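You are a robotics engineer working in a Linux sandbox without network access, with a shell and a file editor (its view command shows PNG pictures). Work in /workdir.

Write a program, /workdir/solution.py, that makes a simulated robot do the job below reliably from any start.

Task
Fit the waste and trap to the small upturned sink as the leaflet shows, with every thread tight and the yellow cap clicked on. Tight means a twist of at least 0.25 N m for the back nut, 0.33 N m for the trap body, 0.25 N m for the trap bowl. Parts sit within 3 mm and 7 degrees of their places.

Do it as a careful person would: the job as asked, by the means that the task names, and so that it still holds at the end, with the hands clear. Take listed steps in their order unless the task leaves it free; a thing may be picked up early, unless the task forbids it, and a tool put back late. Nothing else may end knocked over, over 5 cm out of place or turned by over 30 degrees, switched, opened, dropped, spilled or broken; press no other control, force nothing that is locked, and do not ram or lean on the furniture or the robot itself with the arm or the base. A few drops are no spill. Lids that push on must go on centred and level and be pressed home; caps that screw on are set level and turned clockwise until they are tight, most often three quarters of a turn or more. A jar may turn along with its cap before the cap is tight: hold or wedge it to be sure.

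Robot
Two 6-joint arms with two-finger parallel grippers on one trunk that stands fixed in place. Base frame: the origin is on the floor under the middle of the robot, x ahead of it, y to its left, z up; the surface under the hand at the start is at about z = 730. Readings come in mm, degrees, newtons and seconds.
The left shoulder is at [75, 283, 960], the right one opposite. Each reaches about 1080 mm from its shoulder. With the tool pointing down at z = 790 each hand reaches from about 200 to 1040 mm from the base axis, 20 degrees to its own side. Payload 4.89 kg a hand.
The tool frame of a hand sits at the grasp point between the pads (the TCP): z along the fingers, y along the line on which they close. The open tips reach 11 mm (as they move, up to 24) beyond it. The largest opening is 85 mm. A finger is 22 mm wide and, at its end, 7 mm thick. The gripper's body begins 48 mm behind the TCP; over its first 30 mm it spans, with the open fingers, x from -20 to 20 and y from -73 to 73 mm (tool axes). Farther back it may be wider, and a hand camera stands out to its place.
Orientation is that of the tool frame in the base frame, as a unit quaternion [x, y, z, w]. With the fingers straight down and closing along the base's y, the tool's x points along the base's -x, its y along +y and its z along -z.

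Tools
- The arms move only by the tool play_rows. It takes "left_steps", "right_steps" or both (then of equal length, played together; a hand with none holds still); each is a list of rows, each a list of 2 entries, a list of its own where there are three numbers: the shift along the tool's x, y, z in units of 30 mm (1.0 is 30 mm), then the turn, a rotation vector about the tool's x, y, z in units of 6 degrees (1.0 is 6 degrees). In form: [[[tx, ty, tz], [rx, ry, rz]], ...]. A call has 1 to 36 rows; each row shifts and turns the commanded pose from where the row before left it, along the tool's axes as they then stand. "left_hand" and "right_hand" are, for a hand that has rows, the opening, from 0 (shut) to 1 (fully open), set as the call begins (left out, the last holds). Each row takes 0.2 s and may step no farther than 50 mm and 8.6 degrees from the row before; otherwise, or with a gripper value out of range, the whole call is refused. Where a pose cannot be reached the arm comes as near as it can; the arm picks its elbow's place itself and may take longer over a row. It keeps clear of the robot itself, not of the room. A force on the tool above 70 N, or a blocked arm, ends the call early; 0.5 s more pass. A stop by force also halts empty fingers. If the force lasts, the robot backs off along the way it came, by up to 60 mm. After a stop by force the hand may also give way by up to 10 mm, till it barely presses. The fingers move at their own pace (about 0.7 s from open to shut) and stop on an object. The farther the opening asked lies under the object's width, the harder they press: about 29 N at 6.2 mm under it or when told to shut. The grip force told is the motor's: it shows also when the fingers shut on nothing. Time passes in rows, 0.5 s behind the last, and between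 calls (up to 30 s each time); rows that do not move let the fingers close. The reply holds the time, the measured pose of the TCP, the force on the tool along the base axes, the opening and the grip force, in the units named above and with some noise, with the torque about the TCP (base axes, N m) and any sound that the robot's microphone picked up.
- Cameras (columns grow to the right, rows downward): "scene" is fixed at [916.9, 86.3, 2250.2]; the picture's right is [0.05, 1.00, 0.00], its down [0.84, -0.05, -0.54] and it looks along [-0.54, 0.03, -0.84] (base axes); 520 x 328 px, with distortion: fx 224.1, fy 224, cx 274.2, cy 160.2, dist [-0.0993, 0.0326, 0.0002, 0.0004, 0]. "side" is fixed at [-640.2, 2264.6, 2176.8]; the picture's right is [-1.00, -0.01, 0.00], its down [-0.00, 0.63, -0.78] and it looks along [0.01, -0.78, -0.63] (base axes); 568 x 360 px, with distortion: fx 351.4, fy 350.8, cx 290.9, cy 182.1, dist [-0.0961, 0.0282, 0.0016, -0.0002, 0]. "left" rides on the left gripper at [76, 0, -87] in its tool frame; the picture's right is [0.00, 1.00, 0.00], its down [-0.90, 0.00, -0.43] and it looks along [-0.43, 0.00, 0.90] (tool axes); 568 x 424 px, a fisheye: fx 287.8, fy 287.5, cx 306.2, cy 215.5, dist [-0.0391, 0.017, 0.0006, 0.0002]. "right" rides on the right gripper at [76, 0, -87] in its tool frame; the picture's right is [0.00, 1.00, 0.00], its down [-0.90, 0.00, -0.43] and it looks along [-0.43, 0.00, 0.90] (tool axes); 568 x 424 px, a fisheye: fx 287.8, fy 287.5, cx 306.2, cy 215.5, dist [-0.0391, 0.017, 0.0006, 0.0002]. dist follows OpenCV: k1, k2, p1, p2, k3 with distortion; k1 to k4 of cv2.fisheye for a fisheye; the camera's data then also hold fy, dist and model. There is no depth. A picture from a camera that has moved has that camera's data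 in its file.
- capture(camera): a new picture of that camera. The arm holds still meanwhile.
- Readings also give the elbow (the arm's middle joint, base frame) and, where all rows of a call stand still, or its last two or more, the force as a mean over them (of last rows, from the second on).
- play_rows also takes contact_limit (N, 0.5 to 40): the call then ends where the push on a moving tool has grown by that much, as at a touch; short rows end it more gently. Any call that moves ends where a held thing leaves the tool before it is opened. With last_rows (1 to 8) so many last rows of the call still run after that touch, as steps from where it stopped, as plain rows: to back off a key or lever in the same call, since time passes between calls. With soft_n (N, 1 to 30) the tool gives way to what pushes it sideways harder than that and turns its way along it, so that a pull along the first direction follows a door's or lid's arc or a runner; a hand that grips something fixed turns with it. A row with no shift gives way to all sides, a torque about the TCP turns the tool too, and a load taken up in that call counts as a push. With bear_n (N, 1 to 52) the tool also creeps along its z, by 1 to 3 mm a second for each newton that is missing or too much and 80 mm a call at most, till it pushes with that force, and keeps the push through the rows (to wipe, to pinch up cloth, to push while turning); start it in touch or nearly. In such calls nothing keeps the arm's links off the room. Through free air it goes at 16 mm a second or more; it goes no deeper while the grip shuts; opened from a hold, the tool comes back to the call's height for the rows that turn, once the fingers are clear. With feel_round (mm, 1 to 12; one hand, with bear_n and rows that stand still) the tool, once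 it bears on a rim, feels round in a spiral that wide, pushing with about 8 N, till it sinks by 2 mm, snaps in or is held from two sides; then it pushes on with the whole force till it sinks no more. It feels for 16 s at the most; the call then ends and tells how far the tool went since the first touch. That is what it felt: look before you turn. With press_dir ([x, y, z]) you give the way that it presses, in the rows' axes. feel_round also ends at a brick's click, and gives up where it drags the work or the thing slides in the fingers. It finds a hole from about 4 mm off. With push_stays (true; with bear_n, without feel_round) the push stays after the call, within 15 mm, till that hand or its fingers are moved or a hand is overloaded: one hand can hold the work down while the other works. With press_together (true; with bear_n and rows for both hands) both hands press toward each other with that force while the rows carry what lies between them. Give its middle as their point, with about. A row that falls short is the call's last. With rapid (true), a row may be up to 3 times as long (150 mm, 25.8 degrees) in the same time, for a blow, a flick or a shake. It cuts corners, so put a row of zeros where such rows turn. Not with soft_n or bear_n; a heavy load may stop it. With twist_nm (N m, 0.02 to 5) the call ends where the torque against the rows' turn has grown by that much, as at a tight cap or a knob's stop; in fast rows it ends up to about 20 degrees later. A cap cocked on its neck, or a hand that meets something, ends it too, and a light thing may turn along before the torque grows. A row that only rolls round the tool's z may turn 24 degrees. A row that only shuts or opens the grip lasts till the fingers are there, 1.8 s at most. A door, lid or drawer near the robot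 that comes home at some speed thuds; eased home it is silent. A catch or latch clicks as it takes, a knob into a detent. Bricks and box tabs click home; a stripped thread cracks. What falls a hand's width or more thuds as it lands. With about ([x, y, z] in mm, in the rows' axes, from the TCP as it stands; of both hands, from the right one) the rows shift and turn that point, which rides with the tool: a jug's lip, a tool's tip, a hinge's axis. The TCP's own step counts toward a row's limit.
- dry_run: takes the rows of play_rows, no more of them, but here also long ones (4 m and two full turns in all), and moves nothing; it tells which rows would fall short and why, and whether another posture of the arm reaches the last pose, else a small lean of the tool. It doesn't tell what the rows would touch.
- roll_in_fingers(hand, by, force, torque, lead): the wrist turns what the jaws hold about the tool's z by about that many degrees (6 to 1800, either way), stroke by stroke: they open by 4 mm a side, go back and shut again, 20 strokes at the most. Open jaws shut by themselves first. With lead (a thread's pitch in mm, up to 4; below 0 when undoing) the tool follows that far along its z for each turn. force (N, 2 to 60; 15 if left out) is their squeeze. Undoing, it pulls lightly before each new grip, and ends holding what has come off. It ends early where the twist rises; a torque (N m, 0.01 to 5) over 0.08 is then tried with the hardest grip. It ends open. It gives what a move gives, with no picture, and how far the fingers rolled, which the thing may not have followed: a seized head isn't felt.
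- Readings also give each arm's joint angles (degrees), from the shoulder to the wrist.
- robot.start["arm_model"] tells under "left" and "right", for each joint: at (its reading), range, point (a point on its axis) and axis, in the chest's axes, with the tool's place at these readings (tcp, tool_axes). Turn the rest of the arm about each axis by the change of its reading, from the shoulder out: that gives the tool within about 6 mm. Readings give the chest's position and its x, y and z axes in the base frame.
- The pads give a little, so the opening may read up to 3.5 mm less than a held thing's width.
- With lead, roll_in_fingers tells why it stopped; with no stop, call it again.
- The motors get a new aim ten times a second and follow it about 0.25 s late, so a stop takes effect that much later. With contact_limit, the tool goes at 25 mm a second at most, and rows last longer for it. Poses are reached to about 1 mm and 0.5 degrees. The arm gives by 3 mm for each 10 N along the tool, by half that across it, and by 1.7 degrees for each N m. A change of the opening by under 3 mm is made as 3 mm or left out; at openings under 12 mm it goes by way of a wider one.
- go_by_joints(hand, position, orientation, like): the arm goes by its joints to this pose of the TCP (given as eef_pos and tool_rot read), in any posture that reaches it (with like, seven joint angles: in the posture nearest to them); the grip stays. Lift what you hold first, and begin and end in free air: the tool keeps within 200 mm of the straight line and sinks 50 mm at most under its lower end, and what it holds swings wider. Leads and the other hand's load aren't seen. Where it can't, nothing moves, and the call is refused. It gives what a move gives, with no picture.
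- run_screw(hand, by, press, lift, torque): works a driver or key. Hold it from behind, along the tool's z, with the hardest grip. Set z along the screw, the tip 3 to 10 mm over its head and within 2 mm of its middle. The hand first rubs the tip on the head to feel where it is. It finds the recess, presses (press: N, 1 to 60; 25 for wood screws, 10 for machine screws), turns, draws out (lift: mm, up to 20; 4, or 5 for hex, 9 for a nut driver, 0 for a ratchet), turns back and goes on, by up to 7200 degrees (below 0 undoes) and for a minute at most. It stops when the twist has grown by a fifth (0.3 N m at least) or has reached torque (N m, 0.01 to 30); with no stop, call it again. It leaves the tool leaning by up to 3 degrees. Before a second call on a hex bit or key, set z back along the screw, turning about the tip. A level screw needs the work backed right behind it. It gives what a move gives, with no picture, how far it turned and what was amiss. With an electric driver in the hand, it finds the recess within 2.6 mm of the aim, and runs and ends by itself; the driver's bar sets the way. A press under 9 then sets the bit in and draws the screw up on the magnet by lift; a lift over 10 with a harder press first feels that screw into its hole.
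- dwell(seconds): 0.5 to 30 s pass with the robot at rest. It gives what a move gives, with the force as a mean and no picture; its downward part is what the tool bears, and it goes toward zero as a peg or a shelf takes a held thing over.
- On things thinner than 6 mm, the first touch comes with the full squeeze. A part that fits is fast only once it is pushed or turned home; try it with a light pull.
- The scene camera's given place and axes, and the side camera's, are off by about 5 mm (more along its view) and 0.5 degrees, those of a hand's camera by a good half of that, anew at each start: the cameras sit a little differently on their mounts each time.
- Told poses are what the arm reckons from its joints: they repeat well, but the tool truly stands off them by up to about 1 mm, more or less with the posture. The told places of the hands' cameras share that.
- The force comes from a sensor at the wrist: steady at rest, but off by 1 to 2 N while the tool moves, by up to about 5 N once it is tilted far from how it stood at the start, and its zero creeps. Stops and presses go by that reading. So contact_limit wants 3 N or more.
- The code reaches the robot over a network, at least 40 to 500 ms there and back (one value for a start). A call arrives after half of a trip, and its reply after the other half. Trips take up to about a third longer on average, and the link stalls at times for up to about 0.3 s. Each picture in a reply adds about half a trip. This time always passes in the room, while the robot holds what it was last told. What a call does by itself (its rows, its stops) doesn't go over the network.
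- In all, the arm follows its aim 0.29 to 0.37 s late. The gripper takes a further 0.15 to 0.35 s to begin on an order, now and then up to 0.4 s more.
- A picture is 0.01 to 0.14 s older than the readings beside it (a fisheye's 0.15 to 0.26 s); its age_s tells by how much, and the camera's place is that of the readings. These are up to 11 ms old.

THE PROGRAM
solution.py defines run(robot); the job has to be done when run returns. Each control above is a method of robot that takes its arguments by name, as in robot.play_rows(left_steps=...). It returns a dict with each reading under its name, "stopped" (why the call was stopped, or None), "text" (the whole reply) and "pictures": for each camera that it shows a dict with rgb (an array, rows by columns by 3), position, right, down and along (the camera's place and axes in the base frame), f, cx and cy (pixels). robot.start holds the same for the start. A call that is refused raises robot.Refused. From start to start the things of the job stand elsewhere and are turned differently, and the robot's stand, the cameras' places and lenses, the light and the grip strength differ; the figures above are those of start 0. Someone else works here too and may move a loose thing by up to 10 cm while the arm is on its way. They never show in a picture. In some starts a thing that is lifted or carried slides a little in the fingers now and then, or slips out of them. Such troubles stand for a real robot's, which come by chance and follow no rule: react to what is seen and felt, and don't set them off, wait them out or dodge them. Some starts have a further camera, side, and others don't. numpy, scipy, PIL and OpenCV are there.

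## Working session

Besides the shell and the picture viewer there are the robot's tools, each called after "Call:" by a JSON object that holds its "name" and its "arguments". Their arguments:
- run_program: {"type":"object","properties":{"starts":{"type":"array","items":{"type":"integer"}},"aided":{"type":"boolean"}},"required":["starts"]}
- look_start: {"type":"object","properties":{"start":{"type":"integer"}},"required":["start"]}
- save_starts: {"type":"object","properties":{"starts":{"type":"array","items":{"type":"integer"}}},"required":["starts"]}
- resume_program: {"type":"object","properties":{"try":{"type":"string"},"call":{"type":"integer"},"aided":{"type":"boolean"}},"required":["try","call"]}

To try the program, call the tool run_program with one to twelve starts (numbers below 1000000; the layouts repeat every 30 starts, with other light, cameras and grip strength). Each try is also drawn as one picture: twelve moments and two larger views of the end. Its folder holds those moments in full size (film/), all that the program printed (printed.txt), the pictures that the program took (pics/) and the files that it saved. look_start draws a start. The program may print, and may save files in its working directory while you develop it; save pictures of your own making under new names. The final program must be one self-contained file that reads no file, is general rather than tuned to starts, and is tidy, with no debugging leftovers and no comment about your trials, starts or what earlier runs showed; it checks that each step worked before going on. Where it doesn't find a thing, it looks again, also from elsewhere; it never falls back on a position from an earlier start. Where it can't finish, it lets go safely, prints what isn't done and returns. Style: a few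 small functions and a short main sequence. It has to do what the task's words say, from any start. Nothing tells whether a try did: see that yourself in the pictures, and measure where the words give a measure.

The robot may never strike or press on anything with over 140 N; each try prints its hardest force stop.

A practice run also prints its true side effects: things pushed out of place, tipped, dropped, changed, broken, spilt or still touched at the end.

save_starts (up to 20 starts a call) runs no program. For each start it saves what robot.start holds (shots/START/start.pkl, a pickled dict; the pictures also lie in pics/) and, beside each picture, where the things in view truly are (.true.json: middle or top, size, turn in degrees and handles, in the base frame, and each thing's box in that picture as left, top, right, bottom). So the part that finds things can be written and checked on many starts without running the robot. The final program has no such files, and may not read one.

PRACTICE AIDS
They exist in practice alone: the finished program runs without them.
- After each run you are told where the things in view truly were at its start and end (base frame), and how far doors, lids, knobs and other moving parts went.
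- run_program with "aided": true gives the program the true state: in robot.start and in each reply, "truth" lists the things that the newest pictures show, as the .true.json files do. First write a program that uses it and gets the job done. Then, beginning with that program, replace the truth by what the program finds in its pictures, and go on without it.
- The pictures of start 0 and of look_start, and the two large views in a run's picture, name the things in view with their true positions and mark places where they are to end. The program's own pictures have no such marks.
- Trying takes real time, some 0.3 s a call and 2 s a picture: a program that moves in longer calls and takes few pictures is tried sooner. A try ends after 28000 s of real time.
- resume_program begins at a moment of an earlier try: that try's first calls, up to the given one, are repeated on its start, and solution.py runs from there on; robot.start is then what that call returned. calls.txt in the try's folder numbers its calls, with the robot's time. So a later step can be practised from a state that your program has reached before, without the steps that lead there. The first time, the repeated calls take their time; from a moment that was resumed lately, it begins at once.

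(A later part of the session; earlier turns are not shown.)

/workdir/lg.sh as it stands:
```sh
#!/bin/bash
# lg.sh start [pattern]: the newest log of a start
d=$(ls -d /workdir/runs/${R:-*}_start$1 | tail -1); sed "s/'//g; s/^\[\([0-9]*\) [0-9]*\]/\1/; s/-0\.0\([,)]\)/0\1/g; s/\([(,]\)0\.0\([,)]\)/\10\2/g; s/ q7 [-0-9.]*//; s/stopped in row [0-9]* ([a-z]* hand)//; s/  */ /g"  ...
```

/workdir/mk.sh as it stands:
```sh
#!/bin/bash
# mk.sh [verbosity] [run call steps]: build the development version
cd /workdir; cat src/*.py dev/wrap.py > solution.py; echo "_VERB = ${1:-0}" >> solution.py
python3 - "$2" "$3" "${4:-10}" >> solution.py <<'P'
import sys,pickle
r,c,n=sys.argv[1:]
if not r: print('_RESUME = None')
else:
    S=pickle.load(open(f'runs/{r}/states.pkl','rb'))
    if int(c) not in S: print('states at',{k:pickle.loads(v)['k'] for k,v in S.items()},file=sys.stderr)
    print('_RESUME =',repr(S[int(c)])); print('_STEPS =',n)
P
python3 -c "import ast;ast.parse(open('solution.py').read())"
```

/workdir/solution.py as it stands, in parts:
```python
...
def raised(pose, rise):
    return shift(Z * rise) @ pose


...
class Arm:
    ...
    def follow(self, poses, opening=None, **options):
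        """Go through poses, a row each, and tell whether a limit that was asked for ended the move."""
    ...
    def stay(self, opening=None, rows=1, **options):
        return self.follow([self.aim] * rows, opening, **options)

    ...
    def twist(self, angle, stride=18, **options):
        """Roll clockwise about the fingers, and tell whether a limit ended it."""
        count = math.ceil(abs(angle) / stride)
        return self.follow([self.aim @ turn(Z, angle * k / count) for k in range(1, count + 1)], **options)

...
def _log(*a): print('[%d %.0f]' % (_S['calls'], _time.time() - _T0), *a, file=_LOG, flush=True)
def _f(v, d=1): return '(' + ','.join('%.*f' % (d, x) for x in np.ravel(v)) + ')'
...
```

```bash
cd /workdir; for r in 048_start15 049_start15; do grep -v '^ \|Traceback\|^$\|work moved' runs/$r/log.txt | sed -n '5,17p' | cut -c1-150; sed -n '/^def insert/,/raise SystemError/p' runs/$r/solution.py | tail -22; done | tail -52
```

```text
def _pull(arm):
    arm.stay(rows=2, bear_n=1); base=arm.aim; f0=arm.force[2]
    arm.reach([raised(base,2.5)]); f=arm.force[2]; arm.reach([base]); return f-f0
def insert(bench, part, grip, goal):
    arm, centre = bench.arm, goal[:3, 3]
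    pick_up(bench, part, grip); hover(bench, part, goal, 22); tool = goal @ arm.held
    for trial,(off,pre,force,stride) in enumerate([((0,0),1,8,2.5),((0,0),0,8,2.5),((0,0),1,8,18),((0,0),0,8,18),((0,0),1,4,5),((0,0),1,14,5),((1,0),1,8,5),((-1,0),1,8,5),((0,1),1,8,5),((0,-1),1,8,5)]):
        t=shift([*off,0])@tool
        arm.reach(line(arm.aim,raised(t,10))); arm.touch(raised(t,-2.5),6)
        if pre: arm.stay(rows=2,bear_n=force)
        s='%s pre%d F%d st%d z%.1f %s:'%(off,pre,force,stride,(arm.pose-t)[2,3],_f(arm.force))
        tot=0
        for a in (22,15,15):
            arm.twist(a,stride,bear_n=force); tot+=a; s+=' | %d z%.1f F%s'%(tot,(arm.pose-t)[2,3],_f(arm.force,0)); p=_pull(arm); s+=' pull %.1f'%p
            if p<-4: break
        arm.twist(-tot-10,10,bear_n=2); s+=' || back pull %.1f'%_pull(arm)
        _log(s)
    raise SystemError
[314 41] (0, 0) pre1 F8 st2 z4.0 (-1.7,1.0,3.3): | 0 pull -1.3 | 4 pull -2.3 | 8 pull -6.4 || back pull -2.5
[344 71] (0, 0) pre0 F8 st2 z-0.4 (-1.4,0.8,1.7): | 0 pull 1.0 | 4 pull -0.4 | 8 pull -1.5 | 12 pull -1.8 | 17 pull 0.7 | 22 pull -1.7 || back pull -0
[371 99] (0, 0) pre1 F8 st18 z-0.3 (-1.2,-0.7,7.7): | 0 pull 0.7 | 4 pull -0.8 | 8 pull -0.7 | 12 pull -1.3 | 17 pull -8.6 || back pull -0.6
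[401 130] (0, 0) pre0 F8 st18 z-0.8 (0.1,0.0,4.5): | 0 pull 0.4 | 4 pull -1.7 | 8 pull -0.6 | 12 pull -2.0 | 17 pull 0.5 | 22 pull -1.9 || back pull -
[432 163] (0, 0) pre1 F4 st5 z-1.0 (0.0,0.2,3.2): | 0 pull 1.5 | 4 pull -0.3 | 8 pull -0.3 | 12 pull -0.6 | 17 pull 1.0 | 22 pull -0.5 || back pull 0.
[459 194] (0, 0) pre1 F14 st5 z-1.2 (-1.8,-1.9,12.5): | 0 pull -0.3 | 4 pull -0.7 | 8 pull -1.4 | 12 pull -1.9 | 17 pull -9.0 || back pull 0.1
[490 225] (1, 0) pre1 F8 st5 z2.6 (-0.7,-0.4,1.6): | 0 pull -0.4 | 4 pull -0.4 | 8 pull -0.2 | 12 pull -0.8 | 17 pull -0.6 | 22 pull -0.5 || back pull
[517 252] (-1, 0) pre1 F8 st5 z-1.9 (-1.1,-1.1,7.7): | 0 pull 0.7 | 4 pull -0.9 | 8 pull -0.6 | 12 pull -0.7 | 17 pull -6.3 || back pull -1.0
[548 285] (0, 1) pre1 F8 st5 z2.7 (-0.6,-0.3,0.2): | 0 pull 0.0 | 4 pull -1.3 | 8 pull -0.5 | 12 pull -0.1 | 17 pull -0.8 | 22 pull -1.2 || back pull 
[579 308] (0, -1) pre1 F8 st5 z6.9 (-1.5,-1.8,7.2): | 0 pull -0.7 | 4 pull -0.3 | 8 pull -1.2 | 12 pull -0.5 | 17 pull -0.6 | 22 pull -0.1 || back pul
SystemError
[579 308] END robot time 1011.6
    _pickle.dump(_S['views'], open('views.pkl', 'wb')); _pickle.dump(_STATES, open('states.pkl', 'wb'))
_VERB = 0
_RESUME = b'\x80\x04\x95P\x11\x00\x00\x00\x00\x00\x00}\x94(\x8c\x05model\x94}\x94(\x8c\tarm_model\x94}\x94(\x8c\x04left\x94}\x94(\x8c\x02at\x94]\x94(G\xc0\x1e\x00\x00\x00\x00\x00\x00G\xc0 \x00\x00\x00\x00\x00\x00G\x00\x00\x00\x00\x00\x00\x00\x00G@\\_\\(\xf5\xc2\x8fG@Z^\xb8Q\xeb\x85\x1fG@V\x84z\xe1G\xae\x14G\xc0\x1d\xcc\xcc\xcc\xcc\xcc\xcde\x8c\x05range\x94]\x94(]\x94(G\xc0e@\x00\x00\x00\x00\x00G@e@\x00\x00\x00\x00\x00e]\x94(G\xc0W\xc0\x00\x00\x00\x00\x00G@\\\x00\x00\x00\x00\x00\x00e]\x94(G\x00\x00\x00\x00\x00\x00\x00\x00G\x00\x00\x00\x00\x00\x00\x00\x00e]\x94(G@\x00\x00\x00\x00\x00\x00\x00G@d\x80\x00\x00\x00\x00\x00e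]\x94(G\xc0P\x80\x00\x00\x00\x00\x00G@q\x10\x00\x00\x00\x00\x00e]\x94(G\xc0e@\x00\x00\x00\x00\x00G@e@\x00\x00\x00\x00\x00e]\x94(G\xc0e\xe0\x00\x00\x00\x00\x00G@e\xe0\x00\x00\x00\x00\x00ee\x8c\x05point\x94]\x94(]\x94(G@N\x00\x00\x00\x00\x00\x00G@z@\x00\x00\x00\x00\x00G\x00\x00\x00\x00\x00\x00\x00\x00e]\x94(G@S\x80\x00\x00\x00\x00\x00G@q\xb333333G\x00\x00\x00\x00\x00\x00\x00\x00e]\x94(G@S\x80\x00\x00\x00\x00\x00G@q\xb333333G\x00\x00\x00\x00\x00\x00\x00\x00e]\x94(G@\x02ffffffG@yT\xcc\xcc\xcc\xcc\xcdG@zNfffffe]\x94(G@w\x8c\xcc\xcc\xcc\xcc\xcdG@|i\x99\x99\x99\x99\x9aG@s\xc1\x99\x99\x99\x99\x9ae]\x94(G@x\x96fffffG@t\x8b33333G@s\xc1\x99\x99\x99\x99\x9ae]\x94(G@~\xc8\x00\x00\x00\x00\x00G@u^fffffG@k\x0333333ee\x8c\x04axis\x94]\x94(]\x94(G\x00\x00\x00\x00\x00\x00\x00\x00G\x00\x00\x00\x00\x00\x00\x00\x00G\xbf\xf0\x00\x00\x00\x00\x00\x00e]\x94(G\xbf\xc0\xb49X\x10bNG?\xef\xba^5?|\xeeG\x00\x00\x00\x00\x00\x00\x00\x00e]\x94(G\x00\x00\x00\x00\x00\x00\x00\x00G\x00\x00\x00\x00\x00\x00\x00\x00G\x00\x00\x00\x00\x00\x00\x00\x00e]\x94(G\xbf\xc0\xb49X\x10bNG?\xef\xba^5?|\xeeG\x00\x00\x00\x00\x00\x00\x00\x00e]\x94(G?\xc0\xb49X\x10bNG\xbf\xef\xba^5?|\xeeG\x00\x00\x00\x00\x00\x00\x00\x00e]\x94(G?\xef\xba^5?|\xeeG?\xc0\xb49X\x10bNG\xbf:6\xe2\xeb\x1cC-e]\x94(G?@bM\xd2\xf1\xa9\xfcG\xbfR\x05\xbc\x01\xa3n/G?\xf0\x00\x00\x00\x00\x00\x00ee\x8c\x06slides\x94]\x94(\x89\x89\x89\x89\x89\x89\x89e\x8c\x03tcp\x94]\x94(G@~\xc6fffffG@u`\x00\x00\x00\x00\x00G@R\x80\x00\x00\x00\x00\x00e\x8c\ttool_axes\x94]\x94(]\x94(G\xbf\xf0\x00\x00\x00\x00\x00\x00G\xbfJ6\xe2\xeb\x1cC-G?@bM\xd2\xf1\xa9\xfce]\x94(G\xbfJ6\xe2\xeb\x1cC-G?\xf0\x00\x00\x00\x00\x00\x00G?R\x05\xbc\x01\xa3n/e]\x94(G\xbf@bM\xd2\xf1\xa9\xfcG?R\x05\xbc\x01\xa3n/G\xbf\xf0\x00\x00\x00\x00\x00\x00eeu\x8c\x05right\x94}\x94(h\x07]\x94(G@+\x8f\\(\xf5\xc2\x8fG@\x12\x1e\xb8Q\xeb\x85\x1fG\x00\x00\x00\x00\x00\x00\x00\x00G@W.\xb8Q\xeb\x85\x1fG@XQ\xeb\x85\x1e\xb8RG@V\x80\xa3\xd7\n=qG@+\x8a=p\xa3\xd7\neh\t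]\x94(]\x94(G\xc0e@\x00\x00\x00\x00\x00G@e@\x00\x00\x00\x00\x00e]\x94(G\xc0W\xc0\x00\x00\x00\x00\x00G@\\\x00\x00\x00\x00\x00\x00e]\x94(G\x00\x00\x00\x00\x00\x00\x00\x00G\x00\x00\x00\x00\x00\x00\x00\x00e]\x94(G@\x00\x00\x00\x00\x00\x00\x00G@d\x80\x00\x00\x00\x00\x00e]\x94(G\xc0P\x80\x00\x00\x00\x00\x00G@q\x10\x00\x00\x00\x00\x00e]\x94(G\xc0e@\x00\x00\x00\x00\x00G@e@\x00\x00\x00\x00\x00e]\x94(G\xc0e\xe0\x00\x00\x00\x00\x00G@e\xe0\x00\x00\x00\x00\x00eeh\x12]\x94(]\x94(G@N\x00\x00\x00\x00\x00\x00G\xc0z@\x00\x00\x00\x00\x00G\x00\x00\x00\x00\x00\x00\x00\x00e]\x94(G@;\x19\x99\x99\x99\x99\x9aG\xc0q\xe0\x00\x00\x00\x00\x00G\x00\x00\x00\x00\x00\x00\x00\x00e]\x94(G@;\x19\x99\x99\x99\x99\x9aG\xc0q\xe0\x00\x00\x00\x00\x00G\x00\x00\x00\x00\x00\x00\x00\x00e]\x94(G@V\xc0\x00\x00\x00\x00\x00G\xc0yS33333G@z{33333e]\x94(G@}I\x99\x99\x99\x99\x9aG\xc0s\x89\x99\x99\x99\x99\x9aG@wa\x99\x99\x99\x99\x9ae]\x94(G@{ffffffG\xc0g\xa6fffffG@wa\x99\x99\x99\x99\x9ae]\x94(G@\x80\xbc\x00\x00\x00\x00\x00G\xc0d\xac\xcc\xcc\xcc\xcc\xcdG@q!\x99\x99\x99\x99\x9aeeh\x1b]\x94(]\x94(G\x00\x00\x00\x00\x00\x00\x00\x00G\x00\x00\x00\x00\x00\x00\x00\x00G?\xf0\x00\x00\x00\x00\x00\x00e]\x94(G\xbf\xce}Vl\xf4\x1f!G?\xef\x14\x12\x05\xbc\x01\xa3G\x00\x00\x00\x00\x00\x00\x00\x00e]\x94(G\x00\x00\x00\x00\x00\x00\x00\x00G\x00\x00\x00\x00\x00\x00\x00\x00G\x00\x00\x00\x00\x00\x00\x00\x00e]\x94(G\xbf\xce}Vl\xf4\x1f!G?\xef\x14\x12\x05\xbc\x01\xa3G\x00\x00\x00\x00\x00\x00\x00\x00e]\x94(G?\xce}Vl\xf4\x1f!G\xbf\xef\x14\x12\x05\xbc\x01\xa3G\x00\x00\x00\x00\x00\x00\x00\x00e]\x94(G\xbf\xef\x14\x12\x05\xbc\x01\xa3G\xbf\xce}Vl\xf4\x1f!G\xbf*6\xe2\xeb\x1cC-e]\x94(G?*6\xe2\xeb\x1cC-G\xbf\x1a6\xe2\xeb\x1cC-G\xbf\xf0\x00\x00\x00\x00\x00\x00eeh$]\x94(\x89\x89\x89\x89\x89\x89\x89eh&]\x94(G@\x80\xbc\xcc\xcc\xcc\xcc\xcdG\xc0d\xac\xcc\xcc\xcc\xcc\xcdG@`\x8333333eh(]\x94(]\x94(G\xbf\xf0\x00\x00\x00\x00\x00\x00G\xbf3\xa9*0U2aG\xbf*6\xe2\xeb\x1cC-e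]\x94(G\xbf3\xa9*0U2aG?\xf0\x00\x00\x00\x00\x00\x00G\xbf\x1a6\xe2\xeb\x1cC-e]\x94(G?*6\xe2\xeb\x1cC-G\xbf\x1a6\xe2\xeb\x1cC-G\xbf\xf0\x00\x00\x00\x00\x00\x00eeuu\x8c\x0echest position\x94]\x94(G\x00\x00\x00\x00\x00\x00\x00\x00G?\xb9\x99\x99\x99\x99\x99\x9aG@\x8e\x00\x00\x00\x00\x00\x00eu\x8c\x04sink\x94\x8c\x16numpy._core.multiarray\x94\x8c\x0c_reconstruct\x94\x93\x94\x8c\x05numpy\x94\x8c\x07ndarray\x94\x93\x94K\x00\x85\x94C\x01b\x94\x87\x94R\x94(K\x01K\x04K\x04\x86\x94hT\x8c\x05dtype\x94\x93\x94\x8c\x02f8\x94\x89\x88\x87\x94R\x94(K\x03\x8c\x01<\x94NNNJ\xff\xff\xff\xffJ\xff\xff\xff\xffK\x00t\x94b\x89C\x80\x00\x00\x00\x00\x00\x00\xf0?\x00\x00\x00\x00\x00\x00\x00\x00\x00\x00\x00\x00\x00\x00\x00\x00\xa5\x8d(\xf8\x1f\xde\x81@\x00\x00\x00\x00\x00\x00\x00\x00\x00\x00\x00\x00\x00\x00\xf0?\x00\x00\x00\x00\x00\x00\x00\x00aC\xfce\x95\x13B@\x00\x00\x00\x00\x00\x00\x00\x00\x00\x00\x00\x00\x00\x00\x00\x00\x00\x00\x00\x00\x00\x00\xf0?(\xfc\xa9+\xbe\x8e\x8b@\x00\x00\x00\x00\x00\x00\x00\x00\x00\x00\x00\x00\x00\x00\x00\x00\x00\x00\x00\x00\x00\x00\x00\x00\x00\x00\x00\x00\x00\x00\xf0?\x94t\x94b\x8c\x06stands\x94hShVK\x00\x85\x94hX\x87\x94R\x94(K\x01K\x04K\x04\x86\x94h`\x89C\x80\x00\x00\x00\x00\x00\x00\xf0?\x00\x00\x00\x00\x00\x00\x00\x00\x00\x00\x00\x00\x00\x00\x00\x00\xaeR\xec\xef\xed\xd6\x81@\x00\x00\x00\x00\x00\x00\x00\x00\x00\x00\x00\x00\x00\x00\xf0?\x00\x00\x00\x00\x00\x00\x00\x00\xea\xf9\xe2\xbd4\xdfA@\x00\x00\x00\x00\x00\x00\x00\x00\x00\x00\x00\x00\x00\x00\x00\x00\x00\x00\x00\x00\x00\x00\xf0?(\xfc\xa9+\xbe\x8e\x8b@\x00\x00\x00\x00\x00\x00\x00\x00\x00\x00\x00\x00\x00\x00\x00\x00\x00\x00\x00\x00\x00\x00\x00\x00\x00\x00\x00\x00\x00\x00\xf0?\x94t\x94b\x8c\x03arm\x94K\x00\x8c\x01k\x94K\x05\x8c\x04arms\x94]\x94(hShVK\x00\x85\x94hX\x87\x94R\x94(K\x01K\x04K\x04\x86\x94h`\x89C\x80\x14L\x8e\xb2\xfc\xff\xef?)\x90<m\xa3E\t\xbf\xb9\x83\xa42\xd7\x10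]?\xe5\xa2\xeb\x991\x82\xf2?\x94\xd9\xf5\x06[l\x04?j\xb8F\x81\xe3\xff\xef?\x04$p\xc5\x03Zu?\xe4\xdfa\x99\\\xc8\xd2?5\xfan\x1d\xcb\x11]\xbfQNa\x04\xefYu\xbf\xe6\x06\xda4\xe0\xff\xef?5k*\xc0\xe6n\xf6\xbf\x00\x00\x00\x00\x00\x00\x00\x00\x00\x00\x00\x00\x00\x00\x00\x00\x00\x00\x00\x00\x00\x00\x00\x00\x00\x00\x00\x00\x00\x00\xf0?\x94t\x94bhShVK\x00\x85\x94hX\x87\x94R\x94(K\x01K\x03\x85\x94h`\x89C\x18\x00\x00\x00\x00\x00\x00\x00\x00\x00\x00\x00\x00\x00\x00\x00\x00\x00\x00\x00\x00\x00\x00\x00\x00\x94t\x94b\x86\x94hShVK\x00\x85\x94hX\x87\x94R\x94(K\x01K\x04K\x04\x86\x94h`\x89C\x80\xc4\x96\xba\xf8\xf8\xff\xef?\x00\xb7\x89]K\x85`\xbft5\xc5\xa2|\x99Z?R\xec\rq\x9d9\xc1\xbf\xf1"\x11\x92\xfcs`?\xfe\xdfl\xd3\xe0\xff\xef?\x95\xe9\x99\x81Z\xc3t?FJ\xee\xb9\x90\xfd\x12\xc0R4eaC\xc4Z\xbf\x02}/\xa8\xea\xbft\xbfSj\xb5J\xe2\xff\xef? \x12c\x93\x86\x10\x01@\x00\x00\x00\x00\x00\x00\x00\x00\x00\x00\x00\x00\x00\x00\x00\x00\x00\x00\x00\x00\x00\x00\x00\x00\x00\x00\x00\x00\x00\x00\xf0?\x94t\x94bhShVK\x00\x85\x94hX\x87\x94R\x94(K\x01K\x03\x85\x94h`\x89C\x18\x00 q\xd9q\xfc\xba\xbf\x00\x0e\xba\xd3\xbeD\xd6\xbf\x00 \xa8\x19\x11A\xd4?\x94t\x94b\x86\x94e\x8c\x05parts\x94]\x94(hShVK\x00\x85\x94hX\x87\x94R\x94(K\x01K\x04K\x04\x86\x94h`\x89C\x80\'~\x1c\x8572\'?(V#\xfb\xe0\xff\xef?\xd9{\xc2\x91\x18Dv\xbf\tq.i?\xdf\x81@\xc1\x890q\xfb\xff\xef\xbf.\x19\xb3\x863\xb7%?\x17\x94\xeb\xdcx\x06a\xbf\x89\xb3\x82g\x92\rB@\xbdz\xe3\xd6\x84\x04a\xbf\x85\x0e\xd5 xDv?\xea\x0b\x16|\xdc\xff\xef?\xa5G\x7f\xbe\x8f\xad\x89@\x00\x00\x00\x00\x00\x00\x00\x00\x00\x00\x00\x00\x00\x00\x00\x00\x00\x00\x00\x00\x00\x00\x00\x00\x00\x00\x00\x00\x00\x00\xf0?\x94t\x94bK\x00\x89\x87\x94hShVK\x00\x85\x94hX\x87\x94R\x94(K\x01K\x04K\x04\x86\x94h`\x89C\x80\x1e|%V\xe3<\xab\xbf|C\x1b\xe3\x06\xf4\xef?}hw\xff\x81\x85\x83\xbf%\xa6W\xf7\xcb\xe1\x81@\x19\xf3\xaa\xd2\x1f\xf4\xef\xbf\x97\x7fjK\x122\xab\xbf#\x08\x14\x068\xd7\x81?\xc5\x1f\xb4\xefw\x97B@\xcc\xbb\xcd\x10\x18\xc7\x80?\x15\x8a`\xf1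;q\x84?\x1c=\xcf%Q\xff\xef?\xd6\xc2\xbf\x89\xc9\x18\x8a@\x00\x00\x00\x00\x00\x00\x00\x00\x00\x00\x00\x00\x00\x00\x00\x00\x00\x00\x00\x00\x00\x00\x00\x00\x00\x00\x00\x00\x00\x00\xf0?\x94t\x94bK\x00\x89\x87\x94hShVK\x00\x85\x94hX\x87\x94R\x94(K\x01K\x04K\x04\x86\x94h`\x89C\x80\xaf\xdb\x81\xa9\x0b\xd9Z?,U\x0b\x9d\xe7\xfe\xef?\xe3-\xe6\xfa\xee\xa8\x90\xbf\x8b\\\xd1\xa8\xd1\xdc\x81@\x99\xd5e\xcb\xd3\xff\xef\xbfa\x81i\xb5F+Y?9|\x9eq\xf3\xd6y\xbf\xe9\xfd\xab\xa5\x17\xecA@\x19;\xda\x03\xdc\xbby\xbfd\x0bV\xb4\x8d\xab\x90?\x81\x85l\xb1\xc0\xfe\xef?\xd3-S/<\x87\x8a@\x00\x00\x00\x00\x00\x00\x00\x00\x00\x00\x00\x00\x00\x00\x00\x00\x00\x00\x00\x00\x00\x00\x00\x00\x00\x00\x00\x00\x00\x00\xf0?\x94t\x94bK\x00\x89\x87\x94hShVK\x00\x85\x94hX\x87\x94R\x94(K\x01K\x04K\x04\x86\x94h`\x89C\x80\x1d\xbd\x18Z\xa9\n"\xbf\xf6\xfe\xe9\xfa\xff\xff\xef?\xa0\xd6\x0f\x19Q\xbc\x1e>\xf99\x02\xb1\xb7\xdc\x81@\xf7\xfe\xe9\xfa\xff\xff\xef\xbf\xaa\xc8\x18Z\xa9\n"\xbfm\x13\x83\x8e\xc7\xa4(>\xfe\x7f&\x85c\xf1A@\x86w\x9c+R\xa5(>x\x9ecw\x94\xba\x1e\xbe\xff\xff\xff\xff\xff\xff\xef?E\x08X\xc7W\xc4\x8a@\x00\x00\x00\x00\x00\x00\x00\x00\x00\x00\x00\x00\x00\x00\x00\x00\x00\x00\x00\x00\x00\x00\x00\x00\x00\x00\x00\x00\x00\x00\xf0?\x94t\x94bhQ\x8c\x06scalar\x94\x93\x94h`C\x08\x00\x00\x00\x00\x00@\x90@\x94\x86\x94R\x94h\xa8h]\x8c\x02b1\x94\x89\x88\x87\x94R\x94(K\x03\x8c\x01|\x94NNNJ\xff\xff\xff\xffJ\xff\xff\xff\xffK\x00t\x94bC\x01\x01\x94\x86\x94R\x94\x87\x94hShVK\x00\x85\x94hX\x87\x94R\x94(K\x01K\x04K\x04\x86\x94h`\x89C\x80\x0c\x03\x1cJ\xb0\r*\xbf\xac\xb2m\xac\xec\xff\xef?\\\xa7\xd9;\xdb\x90q\xbfH\x17\x8b\xe3W\xde\x81@\x87\xcc\x86Q=\xff\xef\xbf\x03E\xaf\x16\x84d"\xbf\x9b.\xfb=N\xe7\x8b?\xe2\xdc\x16\xfc\xd2\x1cB@\x1c.\x81\x9e\xec\xe6\x8b?\xfc\xba\xcaYG\x93q?\xb6\x9cc\r*\xff\xef?\xb3~]S\x9e\x8c\x8b@\x00\x00\x00\x00\x00\x00\x00\x00\x00\x00\x00\x00\x00\x00\x00\x00\x00\x00\x00\x00\x00\x00\x00\x00\x00\x00\x00\x00\x00\x00\xf0?\x94t\x94bK\x00\x89\x87\x94hShVK\x00\x85\x94hX\x87\x94R\x94(K\x01K\x04K\x04\x86\x94h`\x89C\x80{%\xa1\x0b\xb9Hx?{\x83\x04\xcfh\xfe\xef?\x10\xf1a\xca7>\x93?\xd0\xd1S\xaf\x9dr}@z\xac\x197t\xff\xef\xbf\xa9t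,:\x17\x84w?\xd3\x942\xd4\xde\x83\x84?P\x9e-(7\x08h\xc0\x00>\xb4,IJ\x84?\x0c\x94\xc6AuM\x93\xbf|Y\x1bo$\xfe\xef?\xc8\xe1\xe9\x17t2\x88@\x00\x00\x00\x00\x00\x00\x00\x00\x00\x00\x00\x00\x00\x00\x00\x00\x00\x00\x00\x00\x00\x00\x00\x00\x00\x00\x00\x00\x00\x00\xf0?\x94t\x94bK\x00\x89\x87\x94hShVK\x00\x85\x94hX\x87\x94R\x94(K\x01K\x04K\x04\x86\x94h`\x89C\x80\xa5\xb2\xed\xf4\xeb\xdc\xab?\xbb\x85\'d5\xee\xef?_\xfd\x9dHy\x00\xa3\xbf\x7f&l1\x9c\xa7}@\x19\n\xdd\x88/\x7fr\xbfI\xa3\xcd\x14h\xe7\xa2\xbf\x89\xee\x12\xaeT\xfa\xef\xbf\xaf\xc7\xdeA\xaa\x9eu\xc03M\x95\xe6\xc6\xf3\xef\xbf\xff8\xd5\xd8\xf3\xed\xab?\xbbd$\x94\x0btd?l+E|<I\x87@\x00\x00\x00\x00\x00\x00\x00\x00\x00\x00\x00\x00\x00\x00\x00\x00\x00\x00\x00\x00\x00\x00\x00\x00\x00\x00\x00\x00\x00\x00\xf0?\x94t\x94bK\x00\x89\x87\x94hShVK\x00\x85\x94hX\x87\x94R\x94(K\x01K\x04K\x04\x86\x94h`\x89C\x80\xd9\xb1\xdd\xf0\xf5\xff\xef?\x84\x98\xd9\xbax\x1dN?\x83\x10\x90\x17\xea:h?\xf9?\x02\x9f8\xf7\x84@\xe3\x15\x92BRRL\xbf\xd8J\xea\x19\x9a\xfe\xef?\xd1@\xc3\x84\x8d\xe5\x92\xbf\xee\xe8\xb2M\x9a\xa1b\xc0\xd7X\x14Pl]h\xbf)|\x06\x05\xdc\xe4\x92?\x0c\xa7\xac\xb5\x91\xfe\xef?\x17\x9dR\xf4\x8a\x80\x87@\x00\x00\x00\x00\x00\x00\x00\x00\x00\x00\x00\x00\x00\x00\x00\x00\x00\x00\x00\x00\x00\x00\x00\x00\x00\x00\x00\x00\x00\x00\xf0?\x94t\x94bK\x00\x89\x87\x94hShVK\x00\x85\x94hX\x87\x94R\x94(K\x01K\x04K\x04\x86\x94h`\x89C\x80\xcb\xfb\xdaa\xd4\xfd\xef\xbf\xf7\xfc\x1b"\x0e\xe5\x8e\xbf-\xec\xf48e\xcd\x91?u\xe1\\\xf5\x8f\x9b\x82@\x1e*M\x81\xd8O\x87?B!\x04)4`\xef\xbf5\xb3j?\xc5\x1d\xc9\xbf \xc6\n\xc2\x87qs\xc0"\xceGeu|\x94?D\x0c\xd3 \x95\x15\xc9\xbf\xd4\xd2\xf6|{_\xef?\x12E\xd6\xc9\xee\xb4\x87@\x00\x00\x00\x00\x00\x00\x00\x00\x00\x00\x00\x00\x00\x00\x00\x00\x00\x00\x00\x00\x00\x00\x00\x00\x00\x00\x00\x00\x00\x00\xf0?\x94t\x94bK\x00\x89\x87\x94hShVK\x00\x85\x94hX\x87\x94R\x94(K\x01K\x04K\x04\x86\x94h`\x89C\x80\xd3\xa1\x99:\xee\xff\xef\xbf\xe5\x92\xa3\xfe\xbd\xdcp?N\x84\xdamf\x91\x11\xbeg\x12T\xa6\xcd\xda\x87@^\x92\xa3\xfe\xbd\xdcp?\xd2\xa1\x99:\xee\xff\xef?\xcdw\xd9[\x83\xba1\xbe6\xba\x91\x01\x9dlh\xc0\xac\xd2\xb2J\xa0F\x11>u\xd6\x02v\x1a\xbf1\xbe\xff\xff\xff\xff\xff\xff\xef\xbfG\xcf\xf0\x93$\x15\x87@\x00\x00\x00\x00\x00\x00\x00\x00\x00\x00\x00\x00\x00\x00\x00\x00\x00\x00\x00\x00\x00\x00\x00\x00\x00\x00\x00\x00\x00\x00\xf0?\x94t\x94bK\x00\x89\x87\x94e\x8c\x05calls\x94M\x16\x01u.'
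_STEPS = 1
def _pull(arm):
    arm.stay(rows=2, bear_n=1); base=arm.aim; f0=arm.force[2]
    arm.reach([raised(base,2.5)]); f=arm.force[2]; arm.reach([base]); return f-f0
def insert(bench, part, grip, goal):
    arm, centre = bench.arm, goal[:3, 3]
    pick_up(bench, part, grip); hover(bench, part, goal, 22); tool = goal @ arm.held
    for trial,(off,pre,force,stride) in enumerate([((0,0),1,8,2.5),((0,0),0,8,2.5),((0,0),1,8,18),((0,0),0,8,18),((0,0),1,4,5),((0,0),1,14,5),((1,0),1,8,5),((-1,0),1,8,5),((0,1),1,8,5),((0,-1),1,8,5)]):
        t=shift([*off,0])@tool
        arm.reach(line(arm.aim,raised(t,10))); arm.touch(raised(t,-2.5),6)
        if pre: arm.stay(rows=2,bear_n=force)
        s='%s pre%d F%d st%d z%.1f %s:'%(off,pre,force,stride,(arm.pose-t)[2,3],_f(arm.force))
        tot=0
        for a in (0.01,4,4,4,5,5):
            arm.twist(a,stride,bear_n=force); tot+=a; s+=' | %d'%tot; p=_pull(arm); s+=' pull %.1f'%p
            if p<-4: break
        arm.twist(-tot-3,5,bear_n=1); s+=' || back pull %.1f'%_pull(arm)
        _log(s)
    raise SystemError
```

```bash
cd /workdir; cat > dev/exp.py <<'E'
def start_thread(arm, part):
    s = ''
    arm.stay(rows=3, bear_n=8); z0 = arm.pose[2, 3]; s += 'z%.1f F%s T%s' % (part.pose[2, 3] - 882, _f(arm.force), _f(arm.torque, 2))
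    tot = 0
    for a in (20, 6, 6, 6):
        arm.twist(a, 5, bear_n=8); tot += a
        s += '\n  | %d z%.1f F%s T%s' % (tot, arm.pose[2, 3] - z0, _f(arm.force), _f(arm.torque, 2))
        arm.stay(rows=2, bear_n=1)
        resting, force = arm.aim, arm.force[2]
        s += ' rest z%.1f F%.1f' % (arm.pose[2, 3] - z0, force)
        for up in (2.5, 4):
            arm.follow([raised(resting, up)] * 2)
            s += ' up%.1f z%.1f F%.1f' % (up, arm.pose[2, 3] - z0, arm.force[2])
        arm.follow([resting] * 2)
    _log(s); part.turned = 45; arm.twist(7, bear_n=8)
E
./mk.sh 0 058_start8 292 1; cat dev/exp.py >> solution.py
```

```text
(no output)
```

Call:
{"name": "resume_program", "arguments": {"try": "runs/058_start8", "call": 292, "aided": true}}

```text
start 8: the program ran to its end; ended at 931 s after 122 calls; force stops 0; side effects: none; picture: runs/059_start8/film.png
truly, at the start (base frame, mm): rubber washer middle [520.0, 220.0, 751.0], turned -90.0 degrees; overflow collar middle [625.0, 265.0, 751.0], turned 164.0 degrees; rubber washer middle [520.0, 305.0, 751.0], turned -90.0 degrees; tail seal middle [739.0, 224.0, 745.0], turned -113.0 degrees; dip tube middle [710.0, -275.0, 775.0], turned -23.0 degrees; trap seal middle [720.0, -150.0, 751.0], turned -90.0 degrees; back nut middle [639.0, 358.0, 746.0], turned -176.0 degrees; trap body middle [455.0, -257.0, 763.0], turned 69.0 degrees; trap bowl middle [650.0, -284.0, 764.0], turned 2.0 degrees; blanking cap middle [655.0, -205.0, 749.0], turned -103.0 degrees; small upturned sink middle [620.0, 35.0, 811.0], turned -90.0 degrees; wooden parts board middle [620.0, 35.0, 742.0], turned -90.0 degrees
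truly, at the end (base frame, mm): rubber washer middle [622.0, 36.0, 820.0], turned -114.0 degrees; overflow collar middle [620.0, 20.0, 834.0], turned -96.0 degrees; rubber washer middle [622.0, 35.0, 847.0], turned 171.0 degrees; tail seal middle [622.0, 35.0, 880.0], turned -119.0 degrees; dip tube middle [710.0, -275.0, 775.0], turned -23.0 degrees; trap seal middle [720.0, -150.0, 751.0], turned -90.0 degrees; back nut middle [622.0, 35.0, 857.0], turned 25.0 degrees; trap body middle [622.0, 39.0, 903.0], turned -94.0 degrees; trap bowl middle [650.0, -284.0, 764.0], turned 2.0 degrees; blanking cap middle [655.0, -205.0, 749.0], turned -103.0 degrees
```

```bash
cd /workdir; ./lg.sh 8 | grep -v 'work moved' | tail -n +5 | cut -c1-150 | head -16
```

```text
312 mouth (0,0.0)
334 z28.2 F(-2.8,0,4.5) T(-0.14,0.02,-0.02)
 | 20 z-0.1 F(-3.1,-0.9,5.8) T(-0.12,0.00,0.05) rest z-0.1 F0.8 up2.5 z-0.1 F-4.9 up4.0 z0.0 F-10.9
 | 26 z-0.1 F(-2.6,-1.9,11.9) T(-0.12,-0.25,0.04) rest z-0.1 F0.6 up2.5 z-0.1 F-5.0 up4.0 z0.2 F-10.3
 | 32 z-0.2 F(-2.9,-1.5,11.9) T(-0.13,-0.24,0.04) rest z-0.2 F0.9 up2.5 z-0.2 F-5.7 up4.0 z0.1 F-10.1
 | 38 z-0.2 F(-3.5,-1.6,9.7) T(-0.09,-0.25,0.05) rest z-0.2 F0.7 up2.5 z-0.2 F-4.7 up4.0 z0.1 F-10.5
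336 letting go (2.0,1.2,27.9) t0 y-123 err(-0.2,-1.3,0.9) tt0 ty-122 w 54.7
344 examine trap body v8 0.58 (2.6,1.3,28.1) t1 y-122 err(0.3,-1.2,1.1) tt0 ty-122 mis(0,7.1,0.7,-31.3)
407 screwed True total 1098 [0.07, 0.21, 0.33, 0.26, 0.42, 0.47, 0.63] Tz 0.63 (1.8,1.9,17.4) t1 y-96 err(0.4,-0.2,-3.5) tt0 ty-94
413 examine trap body v11 0.55 (2.0,1.4,21.0) t0 y-94 err(0.5,-0.7,0.1) tt0 ty-94 mis(0,0.0,0,-0.7)
413 == DONE trap body
414 END robot time 931.0
```

```bash
cd /workdir; ./lg.sh 11 | grep -v 'work moved' | sed -n '/DONE tail seal/,$p' | head -16 | cut -c1-150; for s in 4 5 6 10 12 13 14 15; do echo "$s: $(./lg.sh $s | sed -n '/DONE dip tube/,/DONE trap seal/p' | grep -E 'mis|TROUB' | grep 'seal' | sed 's/.*mis//; s/,0*\.*0*)/)/' | tr '\n' ' ')  T: $(./lg.sh $s TROUB | cut -d' ' -f1,5- | cut -c1-70 | head -3 | tr '\n' '|')"; done
```

```text
264 == DONE tail seal
271 examine trap body v74 0.53 (-100.2,-226.7,-109.0) t0 y-90 err(-0.1,1.1,0) tt0 ty-90 
271 plan seat_goals none
271 plan table_goals open 58 room 7.5 tilt 45 yaw -0 -> (-110,-220,-109) tilt 45 yaw -0 room 7.5
277 picked w 47.3 (-100.7,-227.6,-83.8) t0 y-90 err(-0.7,1.3,0.2) tt1 ty-90
280 in hand v76 w 47.3 slid (-0.5,0,-0.3) (0,-0.6,0.8) (-109.9,-220.4,-94.2) t0 y-90 err(0.2,0.5,-0.2) tt0 ty-89
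281 letting go (-110.1,-220.7,-108.7) t0 y-90 err(0,1.2,0.3) tt0 ty-89 w 47.3
289 examine trap body v79 0.53 (-109.9,-220.7,-109.0) t0 y-89 err(0.1,1.2,0) tt0 ty-89 
289 plan seat_goals none
289 plan table_goals open 58 room 7.5 tilt 45 yaw -14 -> (-110,-220,-109) tilt 45 yaw -0 room 7.5
295 picked w 48.1 (-109.9,-220.6,-83.0) t0 y-89 err(0.1,0.3,0) tt0 ty-89
298 in hand v81 w 48.1 slid (-0.1,0,-0.3) (0,-1.1,0.5) (-109.7,-219.8,-94.4) t0 y-75 err(0.6,0.9,0.6) tt1 ty-75
299 letting go (-110.5,-219.8,-108.4) t0 y-75 err(-0.2,0.9,0.5) tt0 ty-75 w 48.1
307 examine trap body v84 0.54 (-110.4,-219.9,-109.0) t0 y-75 err(0,0.9,0) tt0 ty-75 
307 plan seat_goals none
307 plan table_goals open 58 room 7.5 tilt 45 yaw 0 -> (-110,-220,-109) tilt 45 yaw -0 room 7.5
4: (3.4,9.4,18.4) (0.7,0,0.0)   T: 276 take_hold the fingers missed the tail seal|289 take_hold the fingers missed the tail seal|
5: (3.3,10.3,18.4) (1.0,0,0.0)   T: 
6: (2.1,10.4,18.9) (1.3,9.2,18.0) (1.2,0,0.0)   T: 266 take_hold the fingers missed the tail seal|279 take_hold the fingers missed the tail seal|292 take_hold the fingers missed the tail seal|
10: (7.9,8.3,23.4) (5.2,9.2,18.6) (3.3,10.2,20.6) (1.7,8.9,18.3) (1.5,0,0.0)   T: 105 take_hold the overflow collar is no longer there|
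12: (1.9,0,0.0)   T: 279 take_hold the fingers missed the tail seal|
13: (5.5,11.1,21.8) (1.2,5.9,16.5) (0.8,0,0.0)   T: 109 take_hold the overflow collar is no longer there|630 bring there is no room to take the yellow cap|
14: (1.3,9.9,18.2) (1.4,0,0.0)   T: 263 take_hold the fingers missed the tail seal|
15: (3.7,10.4,21.5) (1.6,9.7,19.5) (1.6,10.0,18.4) (0.5,9.1,15.4) (1.7,0,0.0)   T: 601 bring there is no room to take the yellow cap|611 bring there is no room to take the yellow cap|621 bring there is no room to take the yellow cap|
```

```bash
cd /workdir; ./lg.sh 6 | grep -v 'work moved' | sed -n '/DONE back nut/,/DONE tail seal/p' | grep -v 'in hand\|letting' | cut -c1-120; ./lg.sh 4 'examine tail' | cut -c1-100; ./lg.sh 13 | grep -v 'work moved' | sed -n '/DONE trap bowl/,$p' | grep -v 'in hand\|letting\|picked' | cut -c1-120
```

```text
255 == DONE back nut
261 examine tail seal v74 0.71 (132.3,223.9,-136.5) t0 err(0.5,-0.2,1.1) tt0 
261 plan seat_goals open 54 room 8.5 tilt 0 yaw -3 -> (0,-1,2) tilt 0 yaw 0 room 4.0
266 !! TROUBLE in take_hold the fingers missed the tail seal
274 examine tail seal v78 0.70 (132.2,223.7,-136.5) t0 err(0.4,-0.4,1.1) tt0 
274 plan seat_goals open 54 room 8.5 tilt 0 yaw 12 -> (0,-1,2) tilt 0 yaw 0 room 4.0
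279 !! TROUBLE in take_hold the fingers missed the tail seal
287 examine tail seal v82 0.69 (132.4,222.1,-136.5) t0 err(0.6,-0.1,1.1) tt0 
287 plan seat_goals open 54 room 8.5 tilt 0 yaw -17 -> (0,-1,2) tilt 0 yaw 0 room 4.0
292 {} 1 (131.5,222.0,-115.2) F (0,-0.1,0.5) Tz -0.01 w 22.4 : the held t 
292 !! TROUBLE in take_hold the fingers missed the tail seal
300 examine tail seal v86 0.69 (131.9,221.3,-136.5) t0 err(0.1,0.2,1.1) tt0 
300 plan seat_goals open 54 room 8.5 tilt 0 yaw -30 -> (0,-1,2) tilt 0 yaw -0 room 4.0
306 picked w 23.7 (131.8,222.1,-112.2) t0 err(0,1.0,1.4) tt0
317 examine tail seal v90 0.65 (0.2,-0.2,-0.6) t1 err(0.4,-0.4,2.0) tt0 mis(0.2,1.9,1.1,0)
317 == DONE tail seal
271 examine tail seal v72 0.70 (108.6,197.0,-136.5) t0 err(0.2,-0.9,0.4) tt0 
284 examine tail seal v76 0.68 (107.7,196.5,-136.5) t0 err(0.3,-0.3,0.4) tt0 
297 examine tail seal v80 0.69 (108.5,193.1,-136.5) t0 err(0.2,-0.7,0.4) tt0 
314 examine tail seal v84 0.65 (-0.3,-0.1,-0.5) t1 err(-0.7,-1.0,1.4) tt0 mis(0.2,2.0,0.7,0)
623 == DONE trap bowl
629 examine yellow cap v148 0.67 (170.2,-98.5,-140.9) t89 err(0.5,-0.6,-0.2) tt90 
629 plan seat_goals none
629 plan table_goals none
629 plan handy_goals none
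630 plan seat_goals none
630 plan table_goals none
630 plan handy_goals none
630 !! TROUBLE in bring there is no room to take the yellow cap
639 examine yellow cap v151 0.65 (170.0,-98.8,-141.0) t88 err(0.3,-0.8,-0.3) tt90 
639 plan seat_goals none
639 plan table_goals open 34 room 2.0 tilt 34 yaw -174 -> (10,-220,-133) tilt 55 yaw 120 room 7.3
658 examine yellow cap v156 0.50 (10.5,-221.1,-133.2) t180 err(0.7,-0.2,-0.4) tt180 
658 plan seat_goals none
658 plan table_goals open 34 room 7.3 tilt 45 yaw 0 -> (10,-220,-131) tilt 45 yaw -30 room 7.3
676 examine yellow cap v161 0.53 (9.5,-219.5,-130.1) t89 err(-0.2,0.4,0.7) tt90 
676 plan seat_goals none
676 plan table_goals open 34 room 7.3 tilt 44 yaw -29 -> (10,-220,-133) tilt 45 yaw -30 room 7.3
694 examine yellow cap v166 0.64 (10.9,-221.1,-133.0) t0 err(0.2,-0.1,-0.2) tt0 
694 plan seat_goals open 36 room 8.3 tilt 0 yaw -0 -> (2,58,49) tilt 0 yaw 57 room 2.7
705 {bear_n: 20} 4 (2.0,58.7,69.2) F (-2.7,-3.8,19.6) Tz 0.01 w 21.7 [heard: snap]
714 examine yellow cap v171 0.60 (2.2,58.3,48.0) t0 err(0.5,-0.8,-0.2) tt0 mis(0.9,0,0.0,0)
714 == DONE yellow cap
715 END robot time 1610.4
```

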